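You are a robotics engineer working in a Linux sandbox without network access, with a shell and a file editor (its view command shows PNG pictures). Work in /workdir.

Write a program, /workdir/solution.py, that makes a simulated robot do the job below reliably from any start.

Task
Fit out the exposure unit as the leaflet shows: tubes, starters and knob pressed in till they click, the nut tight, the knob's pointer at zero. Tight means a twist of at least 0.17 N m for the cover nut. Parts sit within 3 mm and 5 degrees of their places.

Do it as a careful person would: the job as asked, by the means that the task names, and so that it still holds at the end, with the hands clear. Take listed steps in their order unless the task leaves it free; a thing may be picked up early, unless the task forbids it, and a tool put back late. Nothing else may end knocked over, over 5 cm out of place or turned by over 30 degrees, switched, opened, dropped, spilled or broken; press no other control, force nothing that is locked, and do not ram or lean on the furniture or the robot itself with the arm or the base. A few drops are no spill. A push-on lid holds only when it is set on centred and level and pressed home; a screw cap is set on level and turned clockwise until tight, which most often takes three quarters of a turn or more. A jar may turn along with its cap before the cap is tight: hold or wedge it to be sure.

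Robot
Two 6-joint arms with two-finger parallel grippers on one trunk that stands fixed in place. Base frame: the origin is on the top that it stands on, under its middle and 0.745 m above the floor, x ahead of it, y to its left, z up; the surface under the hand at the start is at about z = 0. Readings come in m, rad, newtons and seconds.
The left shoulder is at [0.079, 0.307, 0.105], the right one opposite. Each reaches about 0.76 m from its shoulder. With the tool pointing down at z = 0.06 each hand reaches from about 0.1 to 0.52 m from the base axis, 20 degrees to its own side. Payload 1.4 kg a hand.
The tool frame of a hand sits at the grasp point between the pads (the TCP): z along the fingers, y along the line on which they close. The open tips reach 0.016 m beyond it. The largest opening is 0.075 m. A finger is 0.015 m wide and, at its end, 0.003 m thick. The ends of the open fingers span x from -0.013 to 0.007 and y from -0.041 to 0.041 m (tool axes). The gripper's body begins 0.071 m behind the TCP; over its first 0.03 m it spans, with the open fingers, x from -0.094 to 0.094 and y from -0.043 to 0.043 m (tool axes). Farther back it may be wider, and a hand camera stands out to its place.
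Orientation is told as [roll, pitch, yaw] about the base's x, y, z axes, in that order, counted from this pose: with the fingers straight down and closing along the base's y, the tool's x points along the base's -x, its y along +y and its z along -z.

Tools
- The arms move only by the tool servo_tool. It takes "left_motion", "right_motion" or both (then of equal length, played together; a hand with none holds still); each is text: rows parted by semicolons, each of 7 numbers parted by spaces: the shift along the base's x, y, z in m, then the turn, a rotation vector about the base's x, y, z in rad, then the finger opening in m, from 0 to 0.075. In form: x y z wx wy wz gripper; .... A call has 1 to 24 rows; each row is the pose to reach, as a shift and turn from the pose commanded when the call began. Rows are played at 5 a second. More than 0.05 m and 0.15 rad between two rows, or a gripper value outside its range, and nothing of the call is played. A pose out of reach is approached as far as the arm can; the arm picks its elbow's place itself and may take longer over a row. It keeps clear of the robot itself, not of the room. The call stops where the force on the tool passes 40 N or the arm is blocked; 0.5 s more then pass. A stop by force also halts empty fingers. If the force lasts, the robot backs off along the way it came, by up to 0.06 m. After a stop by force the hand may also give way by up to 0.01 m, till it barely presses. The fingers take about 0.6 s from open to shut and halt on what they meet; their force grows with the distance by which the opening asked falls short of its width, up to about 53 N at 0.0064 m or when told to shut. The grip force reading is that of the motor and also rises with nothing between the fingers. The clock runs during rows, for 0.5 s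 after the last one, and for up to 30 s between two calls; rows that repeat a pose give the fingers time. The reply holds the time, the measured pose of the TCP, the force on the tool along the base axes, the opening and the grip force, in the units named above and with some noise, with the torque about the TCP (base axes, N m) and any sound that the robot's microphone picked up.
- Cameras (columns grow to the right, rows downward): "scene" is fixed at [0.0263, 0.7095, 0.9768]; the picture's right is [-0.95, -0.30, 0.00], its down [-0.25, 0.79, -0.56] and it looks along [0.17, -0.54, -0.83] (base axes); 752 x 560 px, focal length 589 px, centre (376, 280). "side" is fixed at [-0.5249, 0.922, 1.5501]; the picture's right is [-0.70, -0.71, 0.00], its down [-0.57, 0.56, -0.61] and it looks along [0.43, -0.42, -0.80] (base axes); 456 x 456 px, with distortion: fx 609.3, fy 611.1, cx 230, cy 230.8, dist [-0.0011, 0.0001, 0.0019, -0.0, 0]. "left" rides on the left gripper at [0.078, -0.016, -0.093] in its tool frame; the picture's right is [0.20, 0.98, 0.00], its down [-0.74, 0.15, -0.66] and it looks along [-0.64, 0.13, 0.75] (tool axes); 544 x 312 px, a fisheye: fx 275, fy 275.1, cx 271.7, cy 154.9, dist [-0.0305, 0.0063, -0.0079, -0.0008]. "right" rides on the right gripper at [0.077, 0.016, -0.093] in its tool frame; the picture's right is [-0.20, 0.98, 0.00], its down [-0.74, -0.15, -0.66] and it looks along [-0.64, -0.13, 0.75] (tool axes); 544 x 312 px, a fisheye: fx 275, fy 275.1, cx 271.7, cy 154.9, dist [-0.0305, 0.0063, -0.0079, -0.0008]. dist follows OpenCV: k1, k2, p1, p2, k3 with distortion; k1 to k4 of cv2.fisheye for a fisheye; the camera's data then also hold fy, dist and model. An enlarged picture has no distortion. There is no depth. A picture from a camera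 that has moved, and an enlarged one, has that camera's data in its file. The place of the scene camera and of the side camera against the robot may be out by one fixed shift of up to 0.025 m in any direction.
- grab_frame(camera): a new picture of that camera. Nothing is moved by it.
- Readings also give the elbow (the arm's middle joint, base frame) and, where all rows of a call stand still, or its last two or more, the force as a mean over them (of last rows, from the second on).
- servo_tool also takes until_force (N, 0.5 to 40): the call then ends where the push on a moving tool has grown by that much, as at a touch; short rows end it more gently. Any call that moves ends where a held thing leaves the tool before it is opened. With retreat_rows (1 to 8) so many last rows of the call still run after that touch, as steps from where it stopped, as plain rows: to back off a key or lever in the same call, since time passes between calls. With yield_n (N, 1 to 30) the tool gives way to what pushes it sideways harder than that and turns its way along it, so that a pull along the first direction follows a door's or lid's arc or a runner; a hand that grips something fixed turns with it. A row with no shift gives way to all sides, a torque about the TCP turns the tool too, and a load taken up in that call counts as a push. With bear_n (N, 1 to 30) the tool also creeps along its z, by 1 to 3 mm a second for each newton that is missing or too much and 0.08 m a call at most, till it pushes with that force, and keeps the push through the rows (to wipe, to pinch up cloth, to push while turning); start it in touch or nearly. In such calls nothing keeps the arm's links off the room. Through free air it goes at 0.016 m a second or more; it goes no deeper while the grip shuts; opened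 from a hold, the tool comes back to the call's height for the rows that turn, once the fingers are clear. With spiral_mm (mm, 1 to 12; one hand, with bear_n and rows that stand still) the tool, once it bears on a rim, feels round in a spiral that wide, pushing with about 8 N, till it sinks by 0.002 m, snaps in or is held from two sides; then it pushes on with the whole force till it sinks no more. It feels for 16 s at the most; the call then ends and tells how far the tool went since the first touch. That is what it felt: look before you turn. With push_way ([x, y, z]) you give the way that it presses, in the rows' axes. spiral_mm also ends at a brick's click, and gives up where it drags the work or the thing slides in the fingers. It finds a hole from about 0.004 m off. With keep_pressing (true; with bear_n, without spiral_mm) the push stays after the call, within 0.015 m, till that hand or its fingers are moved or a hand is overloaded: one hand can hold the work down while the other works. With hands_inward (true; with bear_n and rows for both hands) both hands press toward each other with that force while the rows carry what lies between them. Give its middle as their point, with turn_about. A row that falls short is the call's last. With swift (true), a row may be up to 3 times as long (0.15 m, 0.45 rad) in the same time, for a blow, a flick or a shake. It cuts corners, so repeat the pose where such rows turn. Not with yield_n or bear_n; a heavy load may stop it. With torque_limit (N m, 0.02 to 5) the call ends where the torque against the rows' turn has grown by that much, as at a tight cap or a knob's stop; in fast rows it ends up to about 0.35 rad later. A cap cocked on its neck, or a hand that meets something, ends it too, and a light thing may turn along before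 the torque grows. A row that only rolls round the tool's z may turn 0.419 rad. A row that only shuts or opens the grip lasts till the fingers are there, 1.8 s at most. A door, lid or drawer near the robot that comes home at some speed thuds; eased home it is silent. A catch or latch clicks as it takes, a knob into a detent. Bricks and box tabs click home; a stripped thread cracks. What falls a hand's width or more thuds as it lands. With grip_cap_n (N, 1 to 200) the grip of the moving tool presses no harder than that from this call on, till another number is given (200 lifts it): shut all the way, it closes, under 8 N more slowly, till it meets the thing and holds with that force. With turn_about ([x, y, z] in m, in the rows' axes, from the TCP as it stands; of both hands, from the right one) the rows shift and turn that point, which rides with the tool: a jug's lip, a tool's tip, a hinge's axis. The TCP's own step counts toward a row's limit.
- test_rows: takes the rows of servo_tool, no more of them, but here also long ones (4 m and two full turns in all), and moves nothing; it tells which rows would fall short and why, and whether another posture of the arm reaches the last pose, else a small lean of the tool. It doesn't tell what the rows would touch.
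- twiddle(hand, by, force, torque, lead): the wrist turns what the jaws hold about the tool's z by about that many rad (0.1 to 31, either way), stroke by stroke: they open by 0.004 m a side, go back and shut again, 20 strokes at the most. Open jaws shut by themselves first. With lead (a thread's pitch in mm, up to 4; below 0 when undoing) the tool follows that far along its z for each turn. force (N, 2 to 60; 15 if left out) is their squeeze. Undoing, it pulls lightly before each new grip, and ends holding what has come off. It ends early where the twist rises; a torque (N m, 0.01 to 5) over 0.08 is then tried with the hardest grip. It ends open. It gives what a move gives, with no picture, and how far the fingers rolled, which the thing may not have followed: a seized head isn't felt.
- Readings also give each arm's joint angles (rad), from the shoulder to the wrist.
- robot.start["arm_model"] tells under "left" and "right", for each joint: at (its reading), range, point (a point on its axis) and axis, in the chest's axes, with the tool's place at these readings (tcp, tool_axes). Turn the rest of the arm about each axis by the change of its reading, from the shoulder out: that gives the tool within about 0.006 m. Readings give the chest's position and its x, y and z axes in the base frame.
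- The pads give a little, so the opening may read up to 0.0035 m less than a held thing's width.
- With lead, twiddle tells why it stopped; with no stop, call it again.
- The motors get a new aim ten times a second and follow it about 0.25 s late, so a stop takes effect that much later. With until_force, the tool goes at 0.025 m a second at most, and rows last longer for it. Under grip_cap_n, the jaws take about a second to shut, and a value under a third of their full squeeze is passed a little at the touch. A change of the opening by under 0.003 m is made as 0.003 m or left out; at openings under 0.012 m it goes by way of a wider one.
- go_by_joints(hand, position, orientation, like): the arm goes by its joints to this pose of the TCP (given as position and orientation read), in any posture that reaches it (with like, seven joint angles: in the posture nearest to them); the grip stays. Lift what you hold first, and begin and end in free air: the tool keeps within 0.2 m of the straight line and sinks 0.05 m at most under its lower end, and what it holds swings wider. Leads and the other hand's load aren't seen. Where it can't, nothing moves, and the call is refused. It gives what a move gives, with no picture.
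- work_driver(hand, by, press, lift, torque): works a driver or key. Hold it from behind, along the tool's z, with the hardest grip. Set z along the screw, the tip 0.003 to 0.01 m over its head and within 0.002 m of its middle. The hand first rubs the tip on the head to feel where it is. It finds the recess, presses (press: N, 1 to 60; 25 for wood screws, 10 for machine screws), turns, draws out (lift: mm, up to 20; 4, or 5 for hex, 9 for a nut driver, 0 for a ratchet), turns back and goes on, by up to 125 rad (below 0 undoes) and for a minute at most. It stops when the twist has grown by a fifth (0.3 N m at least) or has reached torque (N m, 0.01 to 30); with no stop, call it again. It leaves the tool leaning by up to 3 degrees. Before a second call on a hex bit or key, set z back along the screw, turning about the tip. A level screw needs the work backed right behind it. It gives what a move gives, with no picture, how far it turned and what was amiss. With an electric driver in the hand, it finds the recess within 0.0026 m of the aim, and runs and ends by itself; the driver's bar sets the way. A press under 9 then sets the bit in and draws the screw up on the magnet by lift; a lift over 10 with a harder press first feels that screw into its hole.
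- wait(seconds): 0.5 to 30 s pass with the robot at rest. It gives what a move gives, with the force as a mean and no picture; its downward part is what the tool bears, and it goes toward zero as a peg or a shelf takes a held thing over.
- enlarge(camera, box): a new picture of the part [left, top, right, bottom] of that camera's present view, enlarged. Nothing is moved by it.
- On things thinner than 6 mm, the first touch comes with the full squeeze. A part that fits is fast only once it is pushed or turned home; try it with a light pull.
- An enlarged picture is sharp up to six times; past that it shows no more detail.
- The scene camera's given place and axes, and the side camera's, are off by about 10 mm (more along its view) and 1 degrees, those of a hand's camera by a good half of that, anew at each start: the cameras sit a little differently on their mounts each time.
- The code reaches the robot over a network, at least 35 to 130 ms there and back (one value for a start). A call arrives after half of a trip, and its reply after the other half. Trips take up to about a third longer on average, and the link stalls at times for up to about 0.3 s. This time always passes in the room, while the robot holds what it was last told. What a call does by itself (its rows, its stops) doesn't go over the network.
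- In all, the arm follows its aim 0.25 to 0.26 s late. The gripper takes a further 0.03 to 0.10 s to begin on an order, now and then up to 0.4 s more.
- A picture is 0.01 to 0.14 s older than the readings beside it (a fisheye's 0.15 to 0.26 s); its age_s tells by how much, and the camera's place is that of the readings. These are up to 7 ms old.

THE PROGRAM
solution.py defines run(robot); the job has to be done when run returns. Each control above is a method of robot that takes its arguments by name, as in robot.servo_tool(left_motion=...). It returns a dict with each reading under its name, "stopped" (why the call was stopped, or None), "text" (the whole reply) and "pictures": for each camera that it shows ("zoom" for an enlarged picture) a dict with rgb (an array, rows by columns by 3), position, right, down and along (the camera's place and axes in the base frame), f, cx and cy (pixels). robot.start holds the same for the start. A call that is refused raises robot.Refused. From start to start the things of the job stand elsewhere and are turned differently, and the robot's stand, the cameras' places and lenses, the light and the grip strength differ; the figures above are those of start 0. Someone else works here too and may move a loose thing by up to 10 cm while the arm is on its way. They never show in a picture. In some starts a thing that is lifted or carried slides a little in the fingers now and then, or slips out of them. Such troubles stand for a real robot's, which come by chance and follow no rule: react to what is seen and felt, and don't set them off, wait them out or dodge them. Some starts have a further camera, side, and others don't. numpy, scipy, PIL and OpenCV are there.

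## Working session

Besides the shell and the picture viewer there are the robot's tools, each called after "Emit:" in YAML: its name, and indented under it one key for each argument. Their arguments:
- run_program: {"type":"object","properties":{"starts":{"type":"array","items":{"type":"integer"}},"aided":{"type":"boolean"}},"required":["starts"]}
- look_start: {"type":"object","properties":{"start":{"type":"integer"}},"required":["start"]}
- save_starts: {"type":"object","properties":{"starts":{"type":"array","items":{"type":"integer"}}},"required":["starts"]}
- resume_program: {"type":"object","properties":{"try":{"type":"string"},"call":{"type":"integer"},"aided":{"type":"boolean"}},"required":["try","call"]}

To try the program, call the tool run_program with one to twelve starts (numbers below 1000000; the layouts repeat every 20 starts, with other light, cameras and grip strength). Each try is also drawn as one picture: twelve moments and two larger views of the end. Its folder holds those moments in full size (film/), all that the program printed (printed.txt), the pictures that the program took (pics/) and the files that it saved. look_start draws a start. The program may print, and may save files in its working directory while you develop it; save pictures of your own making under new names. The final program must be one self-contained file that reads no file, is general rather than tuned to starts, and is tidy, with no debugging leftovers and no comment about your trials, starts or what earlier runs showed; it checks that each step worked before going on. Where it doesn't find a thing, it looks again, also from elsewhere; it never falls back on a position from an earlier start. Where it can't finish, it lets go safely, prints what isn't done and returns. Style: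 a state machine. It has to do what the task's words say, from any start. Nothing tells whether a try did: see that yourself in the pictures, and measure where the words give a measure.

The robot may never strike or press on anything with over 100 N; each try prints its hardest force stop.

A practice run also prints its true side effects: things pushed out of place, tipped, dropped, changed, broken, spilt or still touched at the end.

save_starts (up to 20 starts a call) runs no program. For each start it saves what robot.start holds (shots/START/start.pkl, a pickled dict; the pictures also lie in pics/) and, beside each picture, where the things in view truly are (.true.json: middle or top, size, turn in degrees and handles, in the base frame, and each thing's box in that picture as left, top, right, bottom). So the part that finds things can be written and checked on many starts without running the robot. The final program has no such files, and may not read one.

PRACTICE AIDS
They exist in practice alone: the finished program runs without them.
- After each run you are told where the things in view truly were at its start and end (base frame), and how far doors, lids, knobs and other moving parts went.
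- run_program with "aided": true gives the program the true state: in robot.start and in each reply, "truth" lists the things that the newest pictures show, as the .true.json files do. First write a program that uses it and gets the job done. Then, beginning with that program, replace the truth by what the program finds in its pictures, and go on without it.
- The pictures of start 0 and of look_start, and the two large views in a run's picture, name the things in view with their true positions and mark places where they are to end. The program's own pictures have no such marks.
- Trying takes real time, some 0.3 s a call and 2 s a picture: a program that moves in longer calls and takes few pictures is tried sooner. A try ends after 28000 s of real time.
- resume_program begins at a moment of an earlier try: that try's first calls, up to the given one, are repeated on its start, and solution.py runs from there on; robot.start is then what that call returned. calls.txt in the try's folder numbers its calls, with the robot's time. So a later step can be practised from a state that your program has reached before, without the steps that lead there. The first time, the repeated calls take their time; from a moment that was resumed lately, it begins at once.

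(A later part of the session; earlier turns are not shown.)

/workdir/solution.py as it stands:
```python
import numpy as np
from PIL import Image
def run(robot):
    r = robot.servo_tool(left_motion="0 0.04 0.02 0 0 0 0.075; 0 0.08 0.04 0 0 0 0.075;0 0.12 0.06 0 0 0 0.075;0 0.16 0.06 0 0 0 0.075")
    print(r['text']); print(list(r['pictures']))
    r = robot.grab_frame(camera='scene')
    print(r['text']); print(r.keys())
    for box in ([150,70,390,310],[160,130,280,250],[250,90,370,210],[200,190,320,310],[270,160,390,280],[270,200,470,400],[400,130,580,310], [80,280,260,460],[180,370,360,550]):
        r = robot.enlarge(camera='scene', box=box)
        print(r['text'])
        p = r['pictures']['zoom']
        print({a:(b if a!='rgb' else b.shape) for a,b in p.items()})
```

```bash
cd /workdir; ls -R runs/002_start2; head -60 runs/002_start2/printed.txt; cat runs/002_start2/calls.txt
```

```text
runs/002_start2:
calls.txt
film
film.png
pics
printed.txt
solution.py

runs/002_start2/film:
00_0s.png
01_0s.png
02_0s.png
03_1s.png
04_1s.png
05_1s.png
06_1s.png
07_1s.png
08_1s.png
09_2s.png
10_2s.png
11_2s.png

runs/002_start2/pics:
000_left.json
000_left.png
000_right.json
000_right.png
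000_scene.json
000_scene.png
000_side.json
000_side.png
002_scene.json
002_scene.png
003_zoom.json
003_zoom.png
004_zoom.json
004_zoom.png
005_zoom.json
005_zoom.png
006_zoom.json
006_zoom.png
007_zoom.json
007_zoom.png
008_zoom.json
008_zoom.png
009_zoom.json
009_zoom.png
010_zoom.json
010_zoom.png
011_zoom.json
011_zoom.png
t: 1.2
left_position: [0.2742, 0.5597, 0.1609]
left_orientation: [0.026, -0.01, 0.037]
left_wrist_force: [-2.7, -3.4, -1.8]
left_wrist_torque: [0.03, -0.04, 0.02]
left_grip_width: 0.075
left_grip_force: 0.1
left_joint angles: [-0.785, 0.365, 0.0, 1.246, 1.506, 1.583, -0.749]
left_elbow: [0.1409, 0.3811, 0.3521]
left hand out of reach, approached as far as the arm can: row 3 (row 3: joint 4 at its end (1 is at the shoulder); short by 0.023 m and 0.0 rad)
right_position: [0.3975, -0.2934, 0.1228]
right_orientation: [0.01, 0.018, -0.004]
right_wrist_force: [-0.2, 0.2, 0.5]
right_wrist_torque: [0.03, 0.0, -0.01]
right_grip_width: 0.075
right_grip_force: 0.1
right_joint angles: [0.012, 0.447, 0.0, 1.288, 1.424, 1.56, 0.016]
right_elbow: [0.1939, -0.2981, 0.343]
left joints allow a turn about the tool's z of: [1.222, -0.175]
chest position: [-0.0, 0.0003, 0.1048]
chest axes: [[1.0, 0.0, 0.0], [0.0, 1.0, 0.0], [0.0, 0.0, 1.0]]
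[]
taken
dict_keys(['stopped', 'text', 'taken', 'truth', 'pictures'])
2.33 times; it has an f, cx and cy of its own
{'position': array([-0.3223,  0.7779,  1.2178]), 'right': array([-0.6742, -0.7386,  0.    ]), 'down': array([-0.5676,  0.5181, -0.6398]), 'along': array([ 0.4725, -0.4313, -0.7686]), 'f': 1795.0, 'cx': 623.3, 'cy': 490.0, 'age_s': 0.076, 'rgb': (560, 752, 3)}
4.67 times; it has an f, cx and cy of its own
{'position': array([-0.3223,  0.7779,  1.2178]), 'right': array([-0.6742, -0.7386,  0.    ]), 'down': array([-0.5676,  0.5181, -0.6398]), 'along': array([ 0.4725, -0.4313, -0.7686]), 'f': 3590.0, 'cx': 1104.0, 'cy': 700.0, 'age_s': 0.09, 'rgb': (560, 752, 3)}
4.67 times; it has an f, cx and cy of its own
{'position': array([-0.3223,  0.7779,  1.2178]), 'right': array([-0.6742, -0.7386,  0.    ]), 'down': array([-0.5676,  0.5181, -0.6398]), 'along': array([ 0.4725, -0.4313, -0.7686]), 'f': 3590.0, 'cx': 684.0, 'cy': 886.7, 'age_s': 0.093, 'rgb': (560, 752, 3)}
4.67 times; it has an f, cx and cy of its own
{'position': array([-0.3223,  0.7779,  1.2178]), 'right': array([-0.6742, -0.7386,  0.    ]), 'down': array([-0.5676,  0.5181, -0.6398]), 'along': array([ 0.4725, -0.4313, -0.7686]), 'f': 3590.0, 'cx': 917.3, 'cy': 420.0, 'age_s': 0.106, 'rgb': (560, 752, 3)}
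4.67 times; it has an f, cx and cy of its own
{'position': array([-0.3223,  0.7779,  1.2178]), 'right': array([-0.6742, -0.7386,  0.    ]), 'down': array([-0.5676,  0.5181, -0.6398]), 'along': array([ 0.4725, -0.4313, -0.7686]), 'f': 3590.0, 'cx': 590.7, 'cy': 560.0, 'age_s': 0.053, 'rgb': (560, 752, 3)}
2.80 times; it has an f, cx and cy of its own
{'position': array([-0.3223,  0.7779,  1.2178]), 'right': array([-0.6742, -0.7386,  0.    ]), 'down': array([-0.5676,  0.5181, -0.6398]), 'along': array([ 0.4725, -0.4313, -0.7686]), 'f': 2154.0, 'cx': 392.8, 'cy': 224.0, 'age_s': 0.057, 'rgb': (560, 752, 3)}
3.11 times; it has an f, cx and cy of its own
{'position': array([-0.3223,  0.7779,  1.2178]), 'right': array([-0.6742, -0.7386,  0.    ]), 'down': array([-0.5676,  0.5181, -0.6398]), 'along': array([ 0.4725, -0.4313, -0.7686]), 'f': 2393.4, 'cx': 21.3, 'cy': 466.7, 'age_s': 0.06, 'rgb': (560, 752, 3)}
3.11 times; it has an f, cx and cy of its own
{'position': array([-0.3223,  0.7779,  1.2178]), 'right': array([-0.6742, -0.7386,  0.    ]), 'down': array([-0.5676,  0.5181, -0.6398]), 'along': array([ 0.4725, -0.4313, -0.7686]), 'f': 2393.4, 'cx': 1016.9, 'cy': 0.0, 'age_s': 0.073, 'rgb': (560, 752, 3)}
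3.11 times; it has an f, cx and cy of its own
{'position': array([-0.3223,  0.7779,  1.2178]), 'right': array([-0.6742, -0.7386,  0.    ]), 'down': array([-0.5676,  0.5181, -0.6398]), 'along': array([ 0.4725, -0.4313, -0.7686]), 'f': 2393.4, 'cx': 705.8, 'cy': -280.0, 'age_s': 0.087, 'rgb': (560, 752, 3)}
1 1.2 s servo_tool
2 1.2 s grab_frame
3 1.3 s enlarge
4 1.4 s enlarge
5 1.5 s enlarge
6 1.5 s enlarge
7 1.6 s enlarge
8 1.9 s enlarge
9 2.0 s enlarge
10 2.0 s enlarge
11 2.1 s enlarge
```

View /workdir/runs/002_start2/film.png

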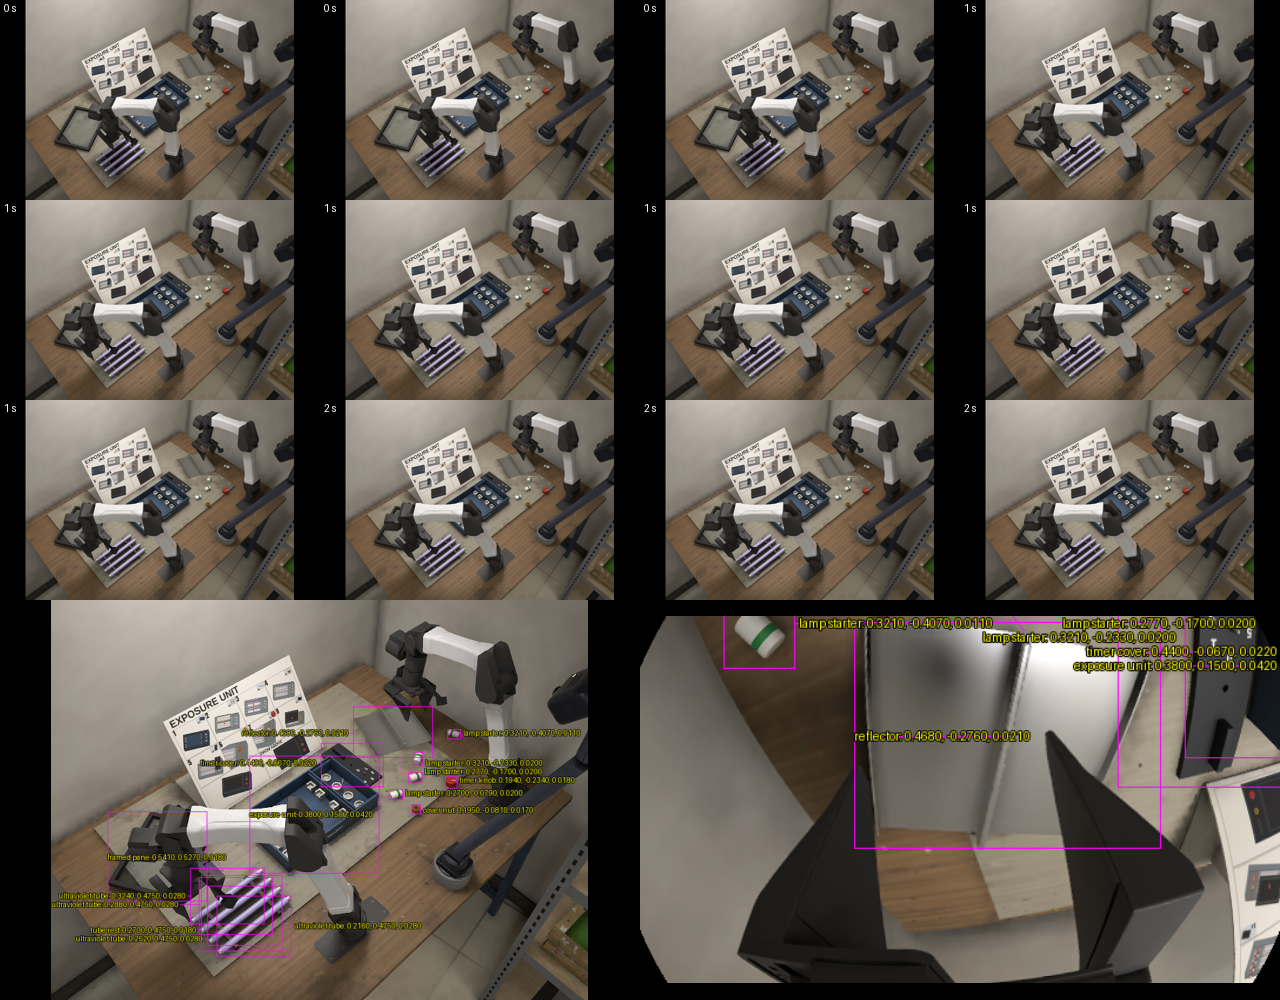

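```bash
cd /workdir; cat > mont.py <<'EOF'
import sys
from PIL import Image, ImageDraw
def mont(files, out, cols=2, scale=1.0, label=True):
    ims=[Image.open(f).convert('RGB') for f in files]
    ims=[i.resize((int(i.width*scale),int(i.height*scale)),Image.LANCZOS) for i in ims]
    w=max(i.width for i in ims); h=max(i.height for i in ims)
    rows=(len(ims)+cols-1)//cols
    M=Image.new('RGB',(w*cols,h*rows))
    for k,i in enumerate(ims):
        M.paste(i,((k%cols)*w,(k//cols)*h))
        if label: ImageDraw.Draw(M).text(((k%cols)*w+3,(k//cols)*h+3),files[k].split('/')[-1],fill=(255,255,0))
    M.save(out)
if __name__=='__main__':
    mont(sys.argv[4:],sys.argv[1],int(sys.argv[2]),float(sys.argv[3]))
EOF
python3 mont.py pics/m.png 2 1 runs/002_start2/pics/00[4567]_zoom.png; python3 mont.py pics/m2.png 2 1 runs/002_start2/pics/00[389]_zoom.png runs/002_start2/pics/011_zoom.png
```

```text
(no output)
```

View /workdir/pics/m.png

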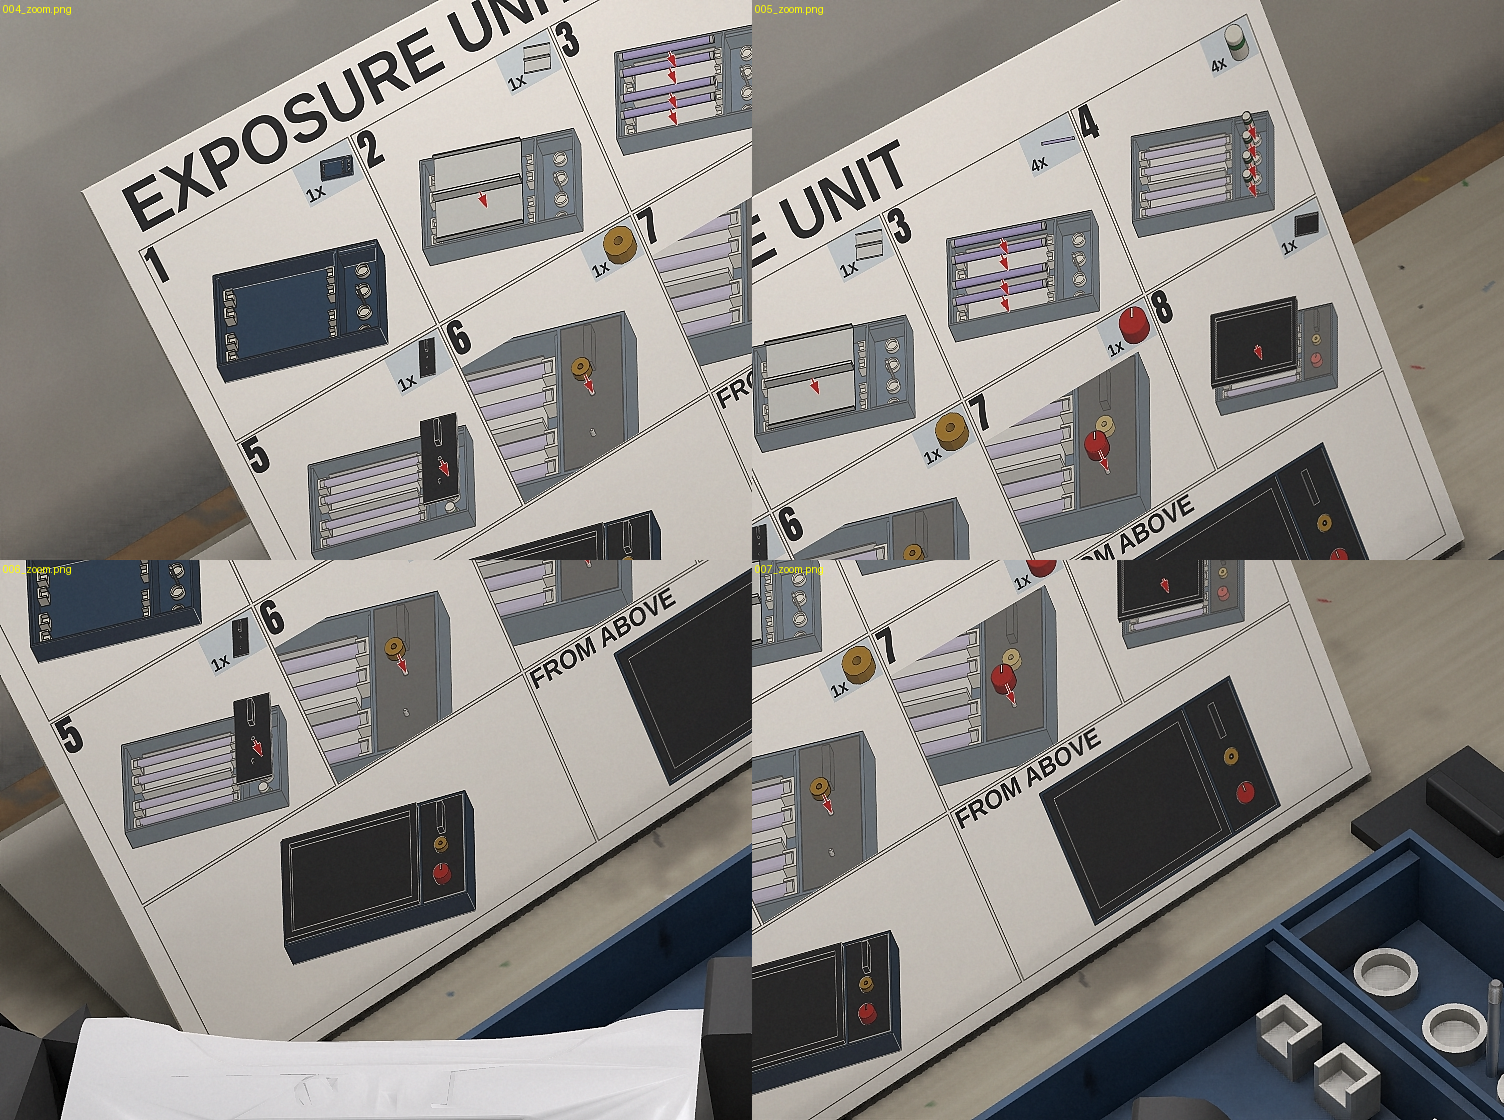

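View /workdir/pics/m2.png

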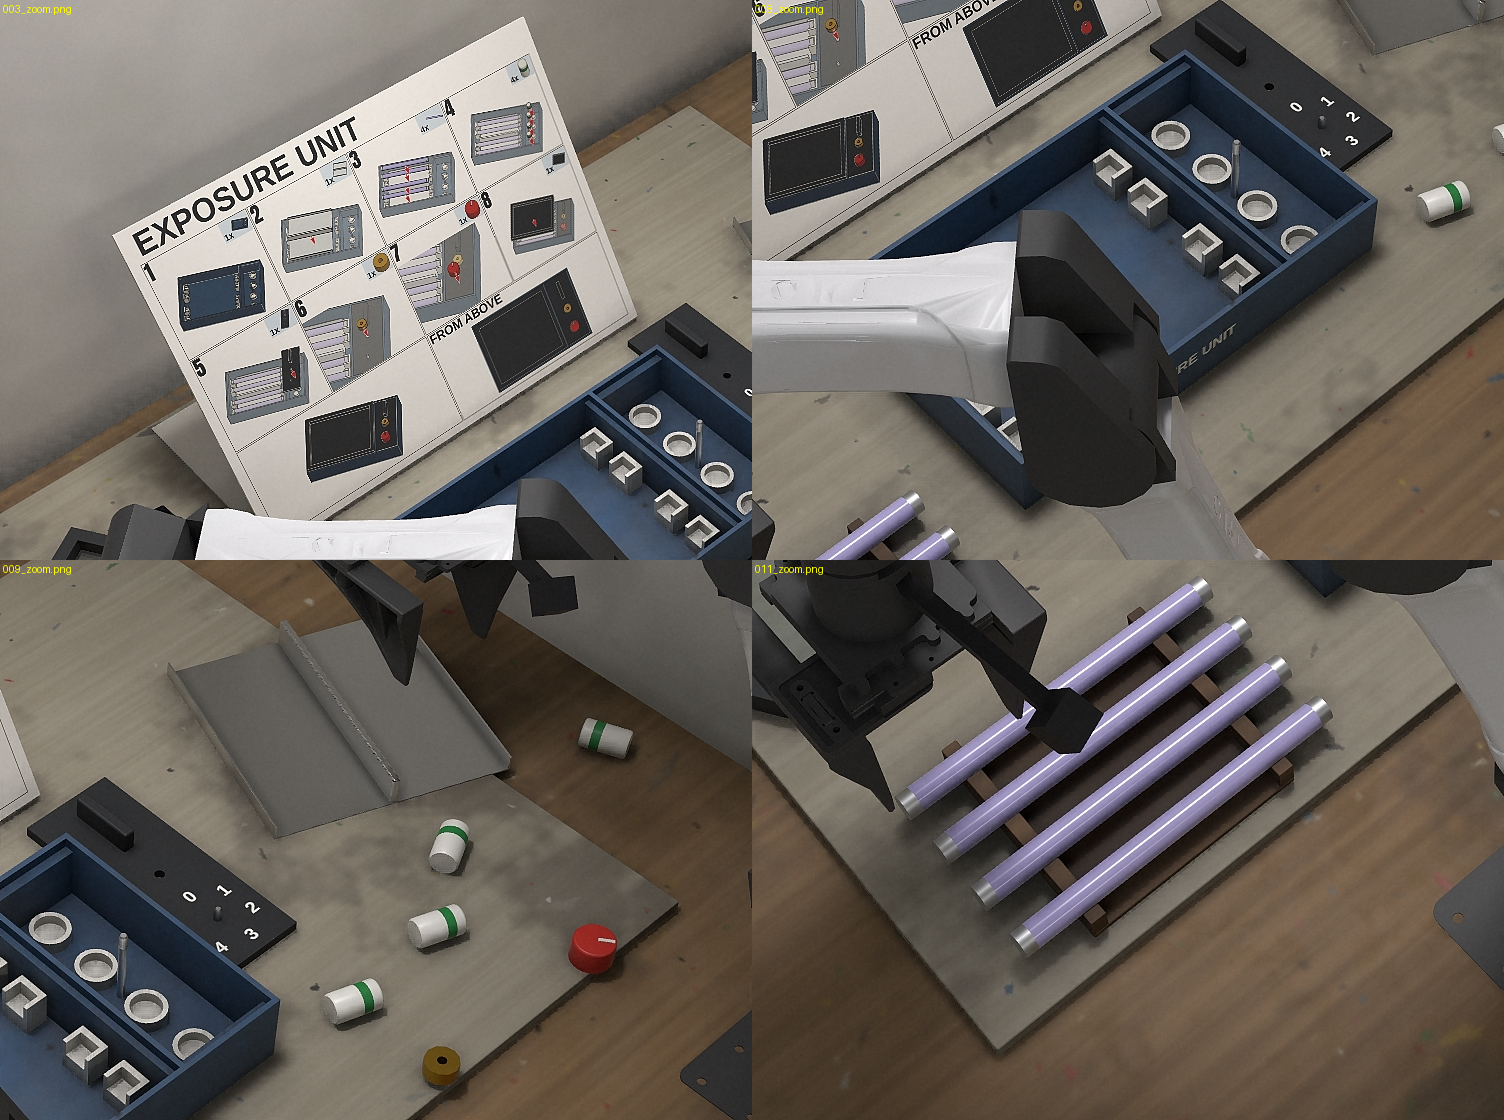

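```bash
cd /workdir
python3 - <<'EOF'
import pickle, numpy as np
from scipy.spatial.transform import Rotation as Ro
np.set_printoptions(precision=4,suppress=True)
for s in (0,1,5):
  d=pickle.load(open(f'/workdir/shots/{s}/start.pkl','rb'))
  for h in ('left','right'):
    m=d['arm_model'][h]
    P=np.array(m['point']);A=np.array(m['axis']);at=np.array(m['at'])
    # move to the zero-ish configuration
    q=np.array([0,0,0,np.pi/2,0,np.pi/2,0])
    R=np.eye(3);t=np.zeros(3)
    print(h)
    for i in range(7):
        if i==2: continue
        print(i,R@P[i]+t,R@A[i])
        Ri=Ro.from_rotvec(A[i]/np.linalg.norm(A[i])*(q[i]-at[i])).as_matrix()
        t=R@(P[i]-Ri@P[i])+t; R=R@Ri
    print('tcp',R@np.array(m['tcp'])+t); print(R@np.array(m['tool_axes']).T)
EOF
```

```text
left
0 [ 0.06    0.3    -0.0409] [ 0.  0. -1.]
1 [ 0.0799  0.3    -0.    ] [0.0001 1.     0.    ]
3 [0.08   0.3    0.2641] [0.0001 1.     0.    ]
4 [0.325  0.3    0.3241] [0.0001 1.     0.    ]
5 [0.399  0.3    0.3636] [ 0.0001 -0.      1.    ]
6 [0.4343 0.3    0.324 ] [-1.      0.0001  0.0001]
tcp [0.5653 0.3    0.28  ]
[[-0.0002  0.0001  1.    ]
 [-0.      1.     -0.0001]
 [-1.      0.     -0.0001]]
right
0 [ 0.06   -0.3    -0.0409] [0. 0. 1.]
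1 [ 0.08 -0.3   0.  ] [0. 1. 0.]
3 [ 0.08   -0.3     0.2641] [ 0.  1. -0.]
4 [ 0.325 -0.3    0.324] [0. 1. 0.]
5 [ 0.399  -0.3     0.3635] [-0.0001 -0.     -1.    ]
6 [ 0.4343 -0.3     0.324 ] [ 1.      0.     -0.0001]
tcp [ 0.5653 -0.3     0.2799]
[[-0.0001 -0.      1.    ]
 [-0.      1.      0.    ]
 [-1.     -0.     -0.0001]]
left
0 [ 0.06    0.3    -0.0409] [ 0.  0. -1.]
1 [0.08 0.3  0.  ] [0.0001 1.     0.    ]
3 [0.08   0.2999 0.2641] [0.0001 1.     0.    ]
4 [0.325  0.3    0.3241] [0.0001 1.     0.    ]
5 [0.399  0.3    0.3636] [ 0.0001 -0.      1.    ]
6 [0.4343 0.3    0.3241] [-1.  0.  0.]
tcp [0.5653 0.2999 0.28  ]
[[-0.      0.      1.    ]
 [-0.0001  1.     -0.    ]
 [-1.     -0.0001 -0.    ]]
right
0 [ 0.06   -0.3    -0.0409] [0. 0. 1.]
1 [ 0.08 -0.3  -0.  ] [-0.0001  1.      0.    ]
3 [ 0.08  -0.3    0.264] [-0.0001  1.     -0.    ]
4 [ 0.325  -0.2999  0.324 ] [-0.0001  1.     -0.    ]
5 [ 0.399  -0.3     0.3635] [-0. -0. -1.]
6 [ 0.4344 -0.3     0.324 ] [ 1.      0.0001 -0.0001]
tcp [ 0.5653 -0.3     0.2799]
[[-0.     -0.0001  1.    ]
 [ 0.0001  1.      0.0001]
 [-1.      0.0001 -0.0001]]
left
0 [ 0.06    0.3    -0.0409] [ 0.  0. -1.]
1 [0.08 0.3  0.  ] [0. 1. 0.]
3 [0.08   0.2999 0.264 ] [ 0.  1. -0.]
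4 [0.325  0.2999 0.324 ] [ 0.  1. -0.]
5 [0.3989 0.3    0.3636] [ 0. -0.  1.]
6 [0.4343 0.3    0.3241] [-1.     -0.0001  0.    ]
tcp [0.5653 0.3    0.28  ]
[[ 0.     -0.0001  1.    ]
 [ 0.0001  1.      0.0001]
 [-1.      0.     -0.    ]]
right
0 [ 0.06   -0.3    -0.0409] [0. 0. 1.]
1 [ 0.08 -0.3  -0.  ] [0.0001 1.     0.    ]
3 [ 0.08  -0.3    0.264] [ 0.0001  1.     -0.    ]
4 [ 0.3251 -0.2999  0.324 ] [ 0.0001  1.     -0.    ]
5 [ 0.399  -0.3     0.3634] [-0.0001 -0.     -1.    ]
6 [ 0.4343 -0.3     0.324 ] [ 1.     -0.     -0.0001]
tcp [ 0.5654 -0.3     0.2799]
[[-0.0001 -0.      1.    ]
 [-0.0001  1.     -0.    ]
 [-1.     -0.0001 -0.0001]]
```

```bash
mkdir -p /workdir/src; cd /workdir; cat > src/kin.py <<'EOF'
import numpy as np
from scipy.spatial.transform import Rotation
DOWN = np.diag([-1.0, 1.0, -1.0])
def rot(v): return Rotation.from_rotvec(np.asarray(v, float)).as_matrix()
def rotvec(R): return Rotation.from_matrix(R).as_rotvec()
def rz(a): return rot([0,0,a])
def ry(a): return rot([0,a,0])
def rx(a): return rot([a,0,0])
def from_rpy(o): return Rotation.from_euler('xyz', o).as_matrix() @ DOWN
def to_rpy(R): return Rotation.from_matrix(R @ DOWN).as_euler('xyz')
J=[0,1,3,4,5,6]
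class Kin:
    def __init__(s, m, chest):
        s.P=np.array(m['point'])[J]+chest; A=np.array(m['axis'])[J]; s.A=A/np.linalg.norm(A,axis=1)[:,None]
        s.at=np.array(m['at'])[J]; s.lim=np.array(m['range'])[J]
        s.tcp=np.array(m['tcp'])+chest
        u,_,v=np.linalg.svd(np.array(m['tool_axes']).T); s.R=u@v
    def fk(s,q,jac=False):
        R=np.eye(3);t=np.zeros(3);Ps=[];As=[]
        Rs=Rotation.from_rotvec(s.A*(np.asarray(q)-s.at)[:,None]).as_matrix()
        for i in range(6):
            Ps.append(R@s.P[i]+t);As.append(R@s.A[i])
            t=R@(s.P[i]-Rs[i]@s.P[i])+t;R=R@Rs[i]
        p=R@s.tcp+t;R=R@s.R
        if not jac: return p,R
        Ps=np.array(Ps);As=np.array(As)
        return p,R,np.vstack([np.cross(As,p-Ps).T,As.T]),Ps,As
    def ik(s,p,R,q=None,n=60):
        q=s.at.copy() if q is None else np.array(q,float)
        for k in range(n):
            pp,RR,Jm,_,_=s.fk(q,True)
            e=np.r_[p-pp,0.2*rotvec(R@RR.T)];Jm[3:]*=0.2
            if np.linalg.norm(e)<1e-5:break
            dq=np.linalg.solve(Jm.T@Jm+1e-4*np.eye(6),Jm.T@e)
            q=np.clip(q+dq*min(1,0.4/np.abs(dq).max()),s.lim[:,0],s.lim[:,1])
        return q,np.linalg.norm(e)
EOF
python3 - <<'EOF'
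import sys; sys.path.insert(0,'/workdir/src')
from kin import *
import pickle
np.set_printoptions(precision=4,suppress=True)
d=pickle.load(open('/workdir/shots/0/start.pkl','rb'))
for h in ('left','right'):
    K=Kin(d['arm_model'][h],np.array(d['chest position']))
    p,R=K.fk(np.array(d[h+'_joint angles'])[J]); print(p,to_rpy(R),d[h+'_position'],d[h+'_orientation'])
K=Kin(d['arm_model']['right'],np.array(d['chest position']))
for roll,tilt in ((0,0),(60,0),(90,0),(115,0),(0,15),(0,30),(0,-20)):
    print('roll',roll,'tilt',tilt)
    for z in (0.02,0.06,0.1,0.14,0.18,0.22,0.26):
        ok=[]
        for r in np.arange(0.06,0.7,0.01):
            q,e=K.ik(np.array([0.06+r,-0.3,z]),ry(-np.radians(tilt))@rz(np.radians(roll))@DOWN,n=30)
            if e<1e-3: ok.append(r)
        print('  z',z,(round(min(ok),2),round(max(ok),2)) if ok else None)
EOF
```

```text
[0.3868 0.4443 0.1137] [ 0.0046 -0.0063  0.0189] [0.3868, 0.4439, 0.1136] [0.003, -0.005, 0.019]
[ 0.3984 -0.2935  0.1223] [ 0.0156  0.0148 -0.008 ] [0.3988, -0.2935, 0.1227] [0.016, 0.012, -0.009]
roll 0 tilt 0
  z 0.02 (np.float64(0.06), np.float64(0.46))
  z 0.06 (np.float64(0.06), np.float64(0.44))
  z 0.1 (np.float64(0.06), np.float64(0.41))
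  z 0.14 (np.float64(0.09), np.float64(0.36))
  z 0.18 (np.float64(0.21), np.float64(0.24))
  z 0.22 None
  z 0.26 None
roll 60 tilt 0
  z 0.02 (np.float64(0.06), np.float64(0.48))
  z 0.06 (np.float64(0.06), np.float64(0.46))
  z 0.1 (np.float64(0.06), np.float64(0.43))
  z 0.14 (np.float64(0.1), np.float64(0.38))
  z 0.18 (np.float64(0.23), np.float64(0.26))
  z 0.22 None
  z 0.26 None
roll 90 tilt 0
  z 0.02 (np.float64(0.06), np.float64(0.5))
  z 0.06 (np.float64(0.06), np.float64(0.48))
  z 0.1 (np.float64(0.07), np.float64(0.45))
  z 0.14 (np.float64(0.12), np.float64(0.4))
  z 0.18 (np.float64(0.25), np.float64(0.28))
  z 0.22 None
  z 0.26 None
roll 115 tilt 0
  z 0.02 (np.float64(0.06), np.float64(0.52))
  z 0.06 (np.float64(0.06), np.float64(0.5))
  z 0.1 (np.float64(0.09), np.float64(0.47))
  z 0.14 (np.float64(0.14), np.float64(0.42))
  z 0.18 (np.float64(0.27), np.float64(0.3))
  z 0.22 None
  z 0.26 None
roll 0 tilt 15
  z 0.02 (np.float64(0.06), np.float64(0.53))
  z 0.06 (np.float64(0.06), np.float64(0.51))
  z 0.1 (np.float64(0.06), np.float64(0.49))
  z 0.14 (np.float64(0.06), np.float64(0.47))
  z 0.18 (np.float64(0.1), np.float64(0.43))
  z 0.22 (np.float64(0.17), np.float64(0.36))
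  z 0.26 None
roll 0 tilt 30
  z 0.02 (np.float64(0.06), np.float64(0.59))
  z 0.06 (np.float64(0.06), np.float64(0.58))
  z 0.1 (np.float64(0.06), np.float64(0.56))
  z 0.14 (np.float64(0.06), np.float64(0.54))
  z 0.18 (np.float64(0.07), np.float64(0.52))
  z 0.22 (np.float64(0.1), np.float64(0.48))
  z 0.26 (np.float64(0.14), np.float64(0.44))
roll 0 tilt -20
  z 0.02 (np.float64(0.06), np.float64(0.35))
  z 0.06 (np.float64(0.06), np.float64(0.31))
  z 0.1 (np.float64(0.06), np.float64(0.25))
  z 0.14 None
  z 0.18 None
  z 0.22 None
  z 0.26 None
```

```bash
cd /workdir; cat > src/dev.py <<'EOF'
import pickle
np.set_printoptions(precision=4,suppress=True,linewidth=160)
class Dev:
    def __init__(s, robot):
        s.robot=robot; s.r=dict(robot.start); s.log=[]; s.n=0
        s.truth=robot.start.get('truth')
        s.grip={h:min(0.075,s.r[h+'_grip_width']) for h in ('left','right')}
    def call(s,name,**kw):
        r=getattr(s.robot,name)(**kw); s.n+=1
        s.r.update(r)
        e={k:v for k,v in r.items() if k!='pictures'}; e['call']=name; e['args']=kw; e['n']=s.n
        e['pictures']={c:{a:b for a,b in p.items() if a!='rgb'} for c,p in r.get('pictures',{}).items()}
        e['state']={k:v for k,v in s.r.items() if k.startswith(('left','right'))}
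        s.log.append(e)
        return r
    def save(s): pickle.dump(s.log,open('log.pkl','wb'))
    def pose(s,h): return np.array(s.r[h+'_position']),from_rpy(s.r[h+'_orientation'])
    def shift(s,h,d,w=(0,0,0),grip=None,step=0.04,astep=0.13,hold=1,quiet=False,**kw):
        d=np.array(d,float);w=np.array(w,float)
        if grip is not None: s.grip[h]=grip
        n=max(1,int(np.ceil(max(np.linalg.norm(d)/step,np.linalg.norm(w)/astep))))
        rows=[np.r_[d*k/n,w*k/n,s.grip[h]] for k in list(range(1,n+1))+[n]*hold][:24]
        r=s.call('servo_tool',**{h+'_motion':';'.join(' '.join('%.5f'%x for x in row) for row in rows)},**kw)
        if not quiet: s.show(h,r)
        return r
    def show(s,h,r):
        extra=[l for l in r['text'].split('\n') if not l.startswith(('t:','left_','right_','chest','left joints','right joints'))]
        print(s.n,'t',r['t'],h,r[h+'_position'],r[h+'_orientation'],'F',r[h+'_wrist_force'],'T',r[h+'_wrist_torque'],'g',r[h+'_grip_width'],r[h+'_grip_force'],r['stopped'] or '',*extra)
    def goto(s,h,p,R,it=1,**kw):
        for k in range(it):
            pp,RR=s.pose(h)
            r=s.shift(h,np.array(p)-pp,rotvec(R@RR.T),**kw)
        return r
    def zoom(s,cam,c,half):
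        return s.call('enlarge',camera=cam,box=[int(c[0]-half[0]),int(c[1]-half[1]),int(c[0]+half[0]),int(c[1]+half[1])])
    def zoom_at(s,cam,X,half):
        p=s.robot.start['pictures'][cam]
        d=np.array(X)-p['position']
        u=p['f']*(d@p['right'])/(d@p['along'])+p['cx'];v=p['f']*(d@p['down'])/(d@p['along'])+p['cy']
        H,W=p['rgb'].shape[:2]
        return s.zoom(cam,(np.clip(u,half[0],W-half[0]),np.clip(v,half[1],H-half[1])),half)
    def thing(s,name): return [t for t in s.truth if t['name']==name]
def T(yaw=0,tilt=0,side=0): return rz(np.radians(yaw))@ry(-np.radians(tilt))@rx(np.radians(side))@DOWN
EOF
cat > exp1.py <<'EOF'
def run(robot):
    D=Dev(robot)
    print(type(D.truth), D.truth[:2] if isinstance(D.truth,list) else D.truth)
    U=np.array(D.thing('exposure unit')[0]['centre'])
    D.goto('left',[0.2,0.55,0.15],T(60,10))
    D.goto('right',[0.2,-0.55,0.15],T(-60,10))
    for X in ([U[0]+a,U[1]+b,0.04] for a in (-0.05,0.05) for b in (-0.11,0.0,0.11)):
        D.zoom_at('scene',X,(63,47))
    D.zoom_at('scene',U,(140,105))
    for n in ('reflector','timer cover','framed pane'):
        D.zoom_at('scene',D.thing(n)[0]['centre'],(94,70))
    D.zoom_at('scene',D.thing('timer knob')[0]['centre'],(63,47))
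    D.zoom_at('scene',D.thing('cover nut')[0]['centre'],(63,47))
    D.zoom_at('scene',D.r['left_position']+np.array([0,0,0.05]),(94,70))
    D.goto('left',[U[0]-0.07,U[1]+0.04,0.16],T(0,10),it=2)
    D.call('grab_frame',camera='left')
    r=D.call('enlarge',camera='left',box=[0,0,544,312]); print(r['text'],{a:(b if a!='rgb' else b.shape) for a,b in r['pictures']['zoom'].items()})
    r=D.call('enlarge',camera='left',box=[136,0,408,156]); print(r['text'],{a:(b if a!='rgb' else b.shape) for a,b in r['pictures']['zoom'].items()})
    D.zoom_at('scene',D.r['left_position']+np.array([0,0,0.05]),(94,70))
    D.zoom_at('side',D.r['left_position']+np.array([0,0,0.05]),(50,50))
    D.goto('right',[U[0]-0.05,U[1]-0.2,0.16],T(90,30),it=2)
    D.call('grab_frame',camera='right')
    r=D.call('enlarge',camera='right',box=[100,0,444,250])
    D.save()
EOF
cat src/kin.py src/dev.py exp1.py > solution.py
```

```text
(no output)
```

Emit:
run_program:
  starts: [10]
  aided: true

```text
start 10: the program ran to its end; ended at 17 s after 26 calls; force stops 0; side effects: none; picture: runs/003_start10/film.png
truly, at the start (base frame, m): reflector middle [0.491, -0.319, 0.021], turned 90.0 degrees; timer cover middle [0.44, -0.167, 0.022], turned -90.0 degrees; framed pane middle [0.508, 0.469, 0.018], turned -59.0 degrees; cover nut middle [0.227, -0.163, 0.017], turned 156.0 degrees; timer knob middle [0.223, -0.31, 0.018], turned 108.0 degrees; ultraviolet tube middle [0.216, 0.375, 0.028], turned -90.0 degrees; lamp starter middle [0.252, -0.233, 0.02], turned -23.0 degrees; ultraviolet tube middle [0.252, 0.375, 0.028], turned -90.0 degrees; lamp starter middle [0.295, -0.279, 0.027], turned -90.0 degrees; ultraviolet tube middle [0.288, 0.375, 0.028], turned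 -90.0 degrees; lamp starter middle [0.295, -0.333, 0.027], turned -90.0 degrees; ultraviolet tube middle [0.324, 0.375, 0.028], turned -90.0 degrees; lamp starter middle [0.264, -0.403, 0.02], turned 31.0 degrees; tube rest middle [0.27, 0.375, 0.018], turned -90.0 degrees; exposure unit middle [0.38, 0.05, 0.042], turned -90.0 degrees; exposure unit job board middle [0.47, 0.05, 0.005], turned -90.0 degrees
truly, at the end (base frame, m): reflector middle [0.491, -0.319, 0.021], turned 90.0 degrees; timer cover middle [0.44, -0.167, 0.022], turned -90.0 degrees; framed pane middle [0.508, 0.469, 0.018], turned -59.0 degrees; cover nut middle [0.227, -0.163, 0.017], turned 156.0 degrees; timer knob middle [0.223, -0.31, 0.018], turned 108.0 degrees; ultraviolet tube middle [0.216, 0.375, 0.028], turned -90.0 degrees; lamp starter middle [0.252, -0.233, 0.02], turned -23.0 degrees; ultraviolet tube middle [0.252, 0.375, 0.028], turned -90.0 degrees; lamp starter middle [0.295, -0.279, 0.027], turned -90.0 degrees; ultraviolet tube middle [0.288, 0.375, 0.028], turned -90.0 degrees; lamp starter middle [0.295, -0.333, 0.027], turned -90.0 degrees; ultraviolet tube middle [0.324, 0.375, 0.028], turned -90.0 degrees; lamp starter middle [0.264, -0.403, 0.02], turned 31.0 degrees; exposure unit middle [0.38, 0.05, 0.042], turned -90.0 degrees; exposure unit job board middle [0.47, 0.05, 0.005], turned -90.0 degrees; tube rest middle [0.27, 0.375, 0.018], turned -90.0 degrees
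<class 'list'> [{'name': 'reflector', 'centre': [0.491, -0.319, 0.021], 'size': [0.185, 0.189, 0.024], 'yaw': 90.0, 'tilt': 0, 'foot_top_z': [0.009, 0.033]}, {'name': 'timer cover', 'centre': [0.44, -0.167, 0.022], 'size': [0.076, 0.19, 0.026], 'yaw': -90.0, 'tilt': 0, 'foot_top_z': [0.009, 0.035]}]
1 t 2.6 left [0.1932, 0.5466, 0.1487] [0.01, -0.159, 1.056] F [-1.1, -1.5, -2.8] T [-0.02, 0.03, 0.03] g 0.075 0.1 
2 t 5.2 right [0.1961, -0.5372, 0.1487] [-0.014, -0.147, -1.042] F [-0.3, 4.3, -2.3] T [0.02, 0.07, -0.03] g 0.075 0.2  the right forearm leant on something, up to 8 N
16 t 9.4 left [0.3159, 0.0947, 0.1598] [-0.024, -0.188, -0.011] F [-1.6, 2.1, -2.5] T [-0.06, 0.0, -0.06] g 0.075 0.0  the right forearm leant on something, up to 8 N
17 t 10.4 left [0.3097, 0.0911, 0.1619] [0.002, -0.176, -0.002] F [-2.1, 2.6, -1.5] T [-0.07, -0.01, -0.03] g 0.075 0.1  the right forearm leant on something, up to 7 N
0.46 times; it has an f, cx and cy of its own {'position': array([0.2175, 0.0751, 0.2399]), 'right': array([-0.1996,  0.9793, -0.0331]), 'down': array([0.6127, 0.1511, 0.7757]), 'along': array([ 0.7647,  0.1345, -0.6302]), 'f': 126.8, 'cx': 271.8, 'cy': 271.8, 'age_s': 0.188, 'rgb': (544, 544, 3)}
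1.57 times; it has an f, cx and cy of its own {'position': array([0.2175, 0.0751, 0.2399]), 'right': array([-0.1999,  0.9792, -0.0329]), 'down': array([0.6127, 0.1512, 0.7757]), 'along': array([ 0.7646,  0.1349, -0.6302]), 'f': 431.5, 'cx': 271.1, 'cy': 425.8, 'age_s': 0.192, 'rgb': (544, 544, 3)}
23 t 15.7 right [0.3303, -0.1696, 0.1582] [0.019, -0.536, 1.539] F [-2.0, 0.0, -1.2] T [-0.05, -0.02, -0.06] g 0.075 0.2  the right forearm leant on something, up to 6 N
24 t 16.7 right [0.3253, -0.1478, 0.1603] [0.017, -0.543, 1.588] F [-1.8, -0.5, -1.1] T [0.03, 0.05, 0.05] g 0.075 0.2
```

```bash
cd /workdir; ls runs/*start10 runs/*start10/pics | grep -v json
```

```text
runs/003_start10:
calls.txt
film
film.png
log.pkl
pics
printed.txt
solution.py

runs/003_start10/pics:
000_left.png
000_right.png
000_scene.png
000_side.png
004_zoom.png
005_zoom.png
006_zoom.png
007_zoom.png
008_zoom.png
009_zoom.png
010_zoom.png
011_zoom.png
012_zoom.png
013_zoom.png
014_zoom.png
015_zoom.png
016_zoom.png
020_left.png
021_zoom.png
022_zoom.png
023_zoom.png
024_zoom.png
028_right.png
029_zoom.png
```

```bash
cd /workdir; R=runs/003_start10; python3 mont.py pics/m.png 2 1 $R/film/03* $R/pics/010_zoom.png $R/pics/016_zoom.png $R/pics/023_zoom.png;  python3 mont.py pics/m2.png 3 1 $R/pics/020_left.png $R/pics/02[12]_zoom.png $R/pics/028_right.png $R/pics/029_zoom.png $R/pics/024_zoom.png; cat $R/calls.txt | tail -14
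```

```text
13 6.1 s enlarge
14 6.1 s enlarge
15 6.2 s enlarge
16 9.4 s servo_tool
17 10.4 s servo_tool
18 10.5 s grab_frame
19 10.5 s enlarge
20 10.6 s enlarge
21 10.7 s enlarge
22 10.8 s enlarge
23 15.7 s servo_tool
24 16.7 s servo_tool
25 16.8 s grab_frame
26 16.9 s enlarge
```

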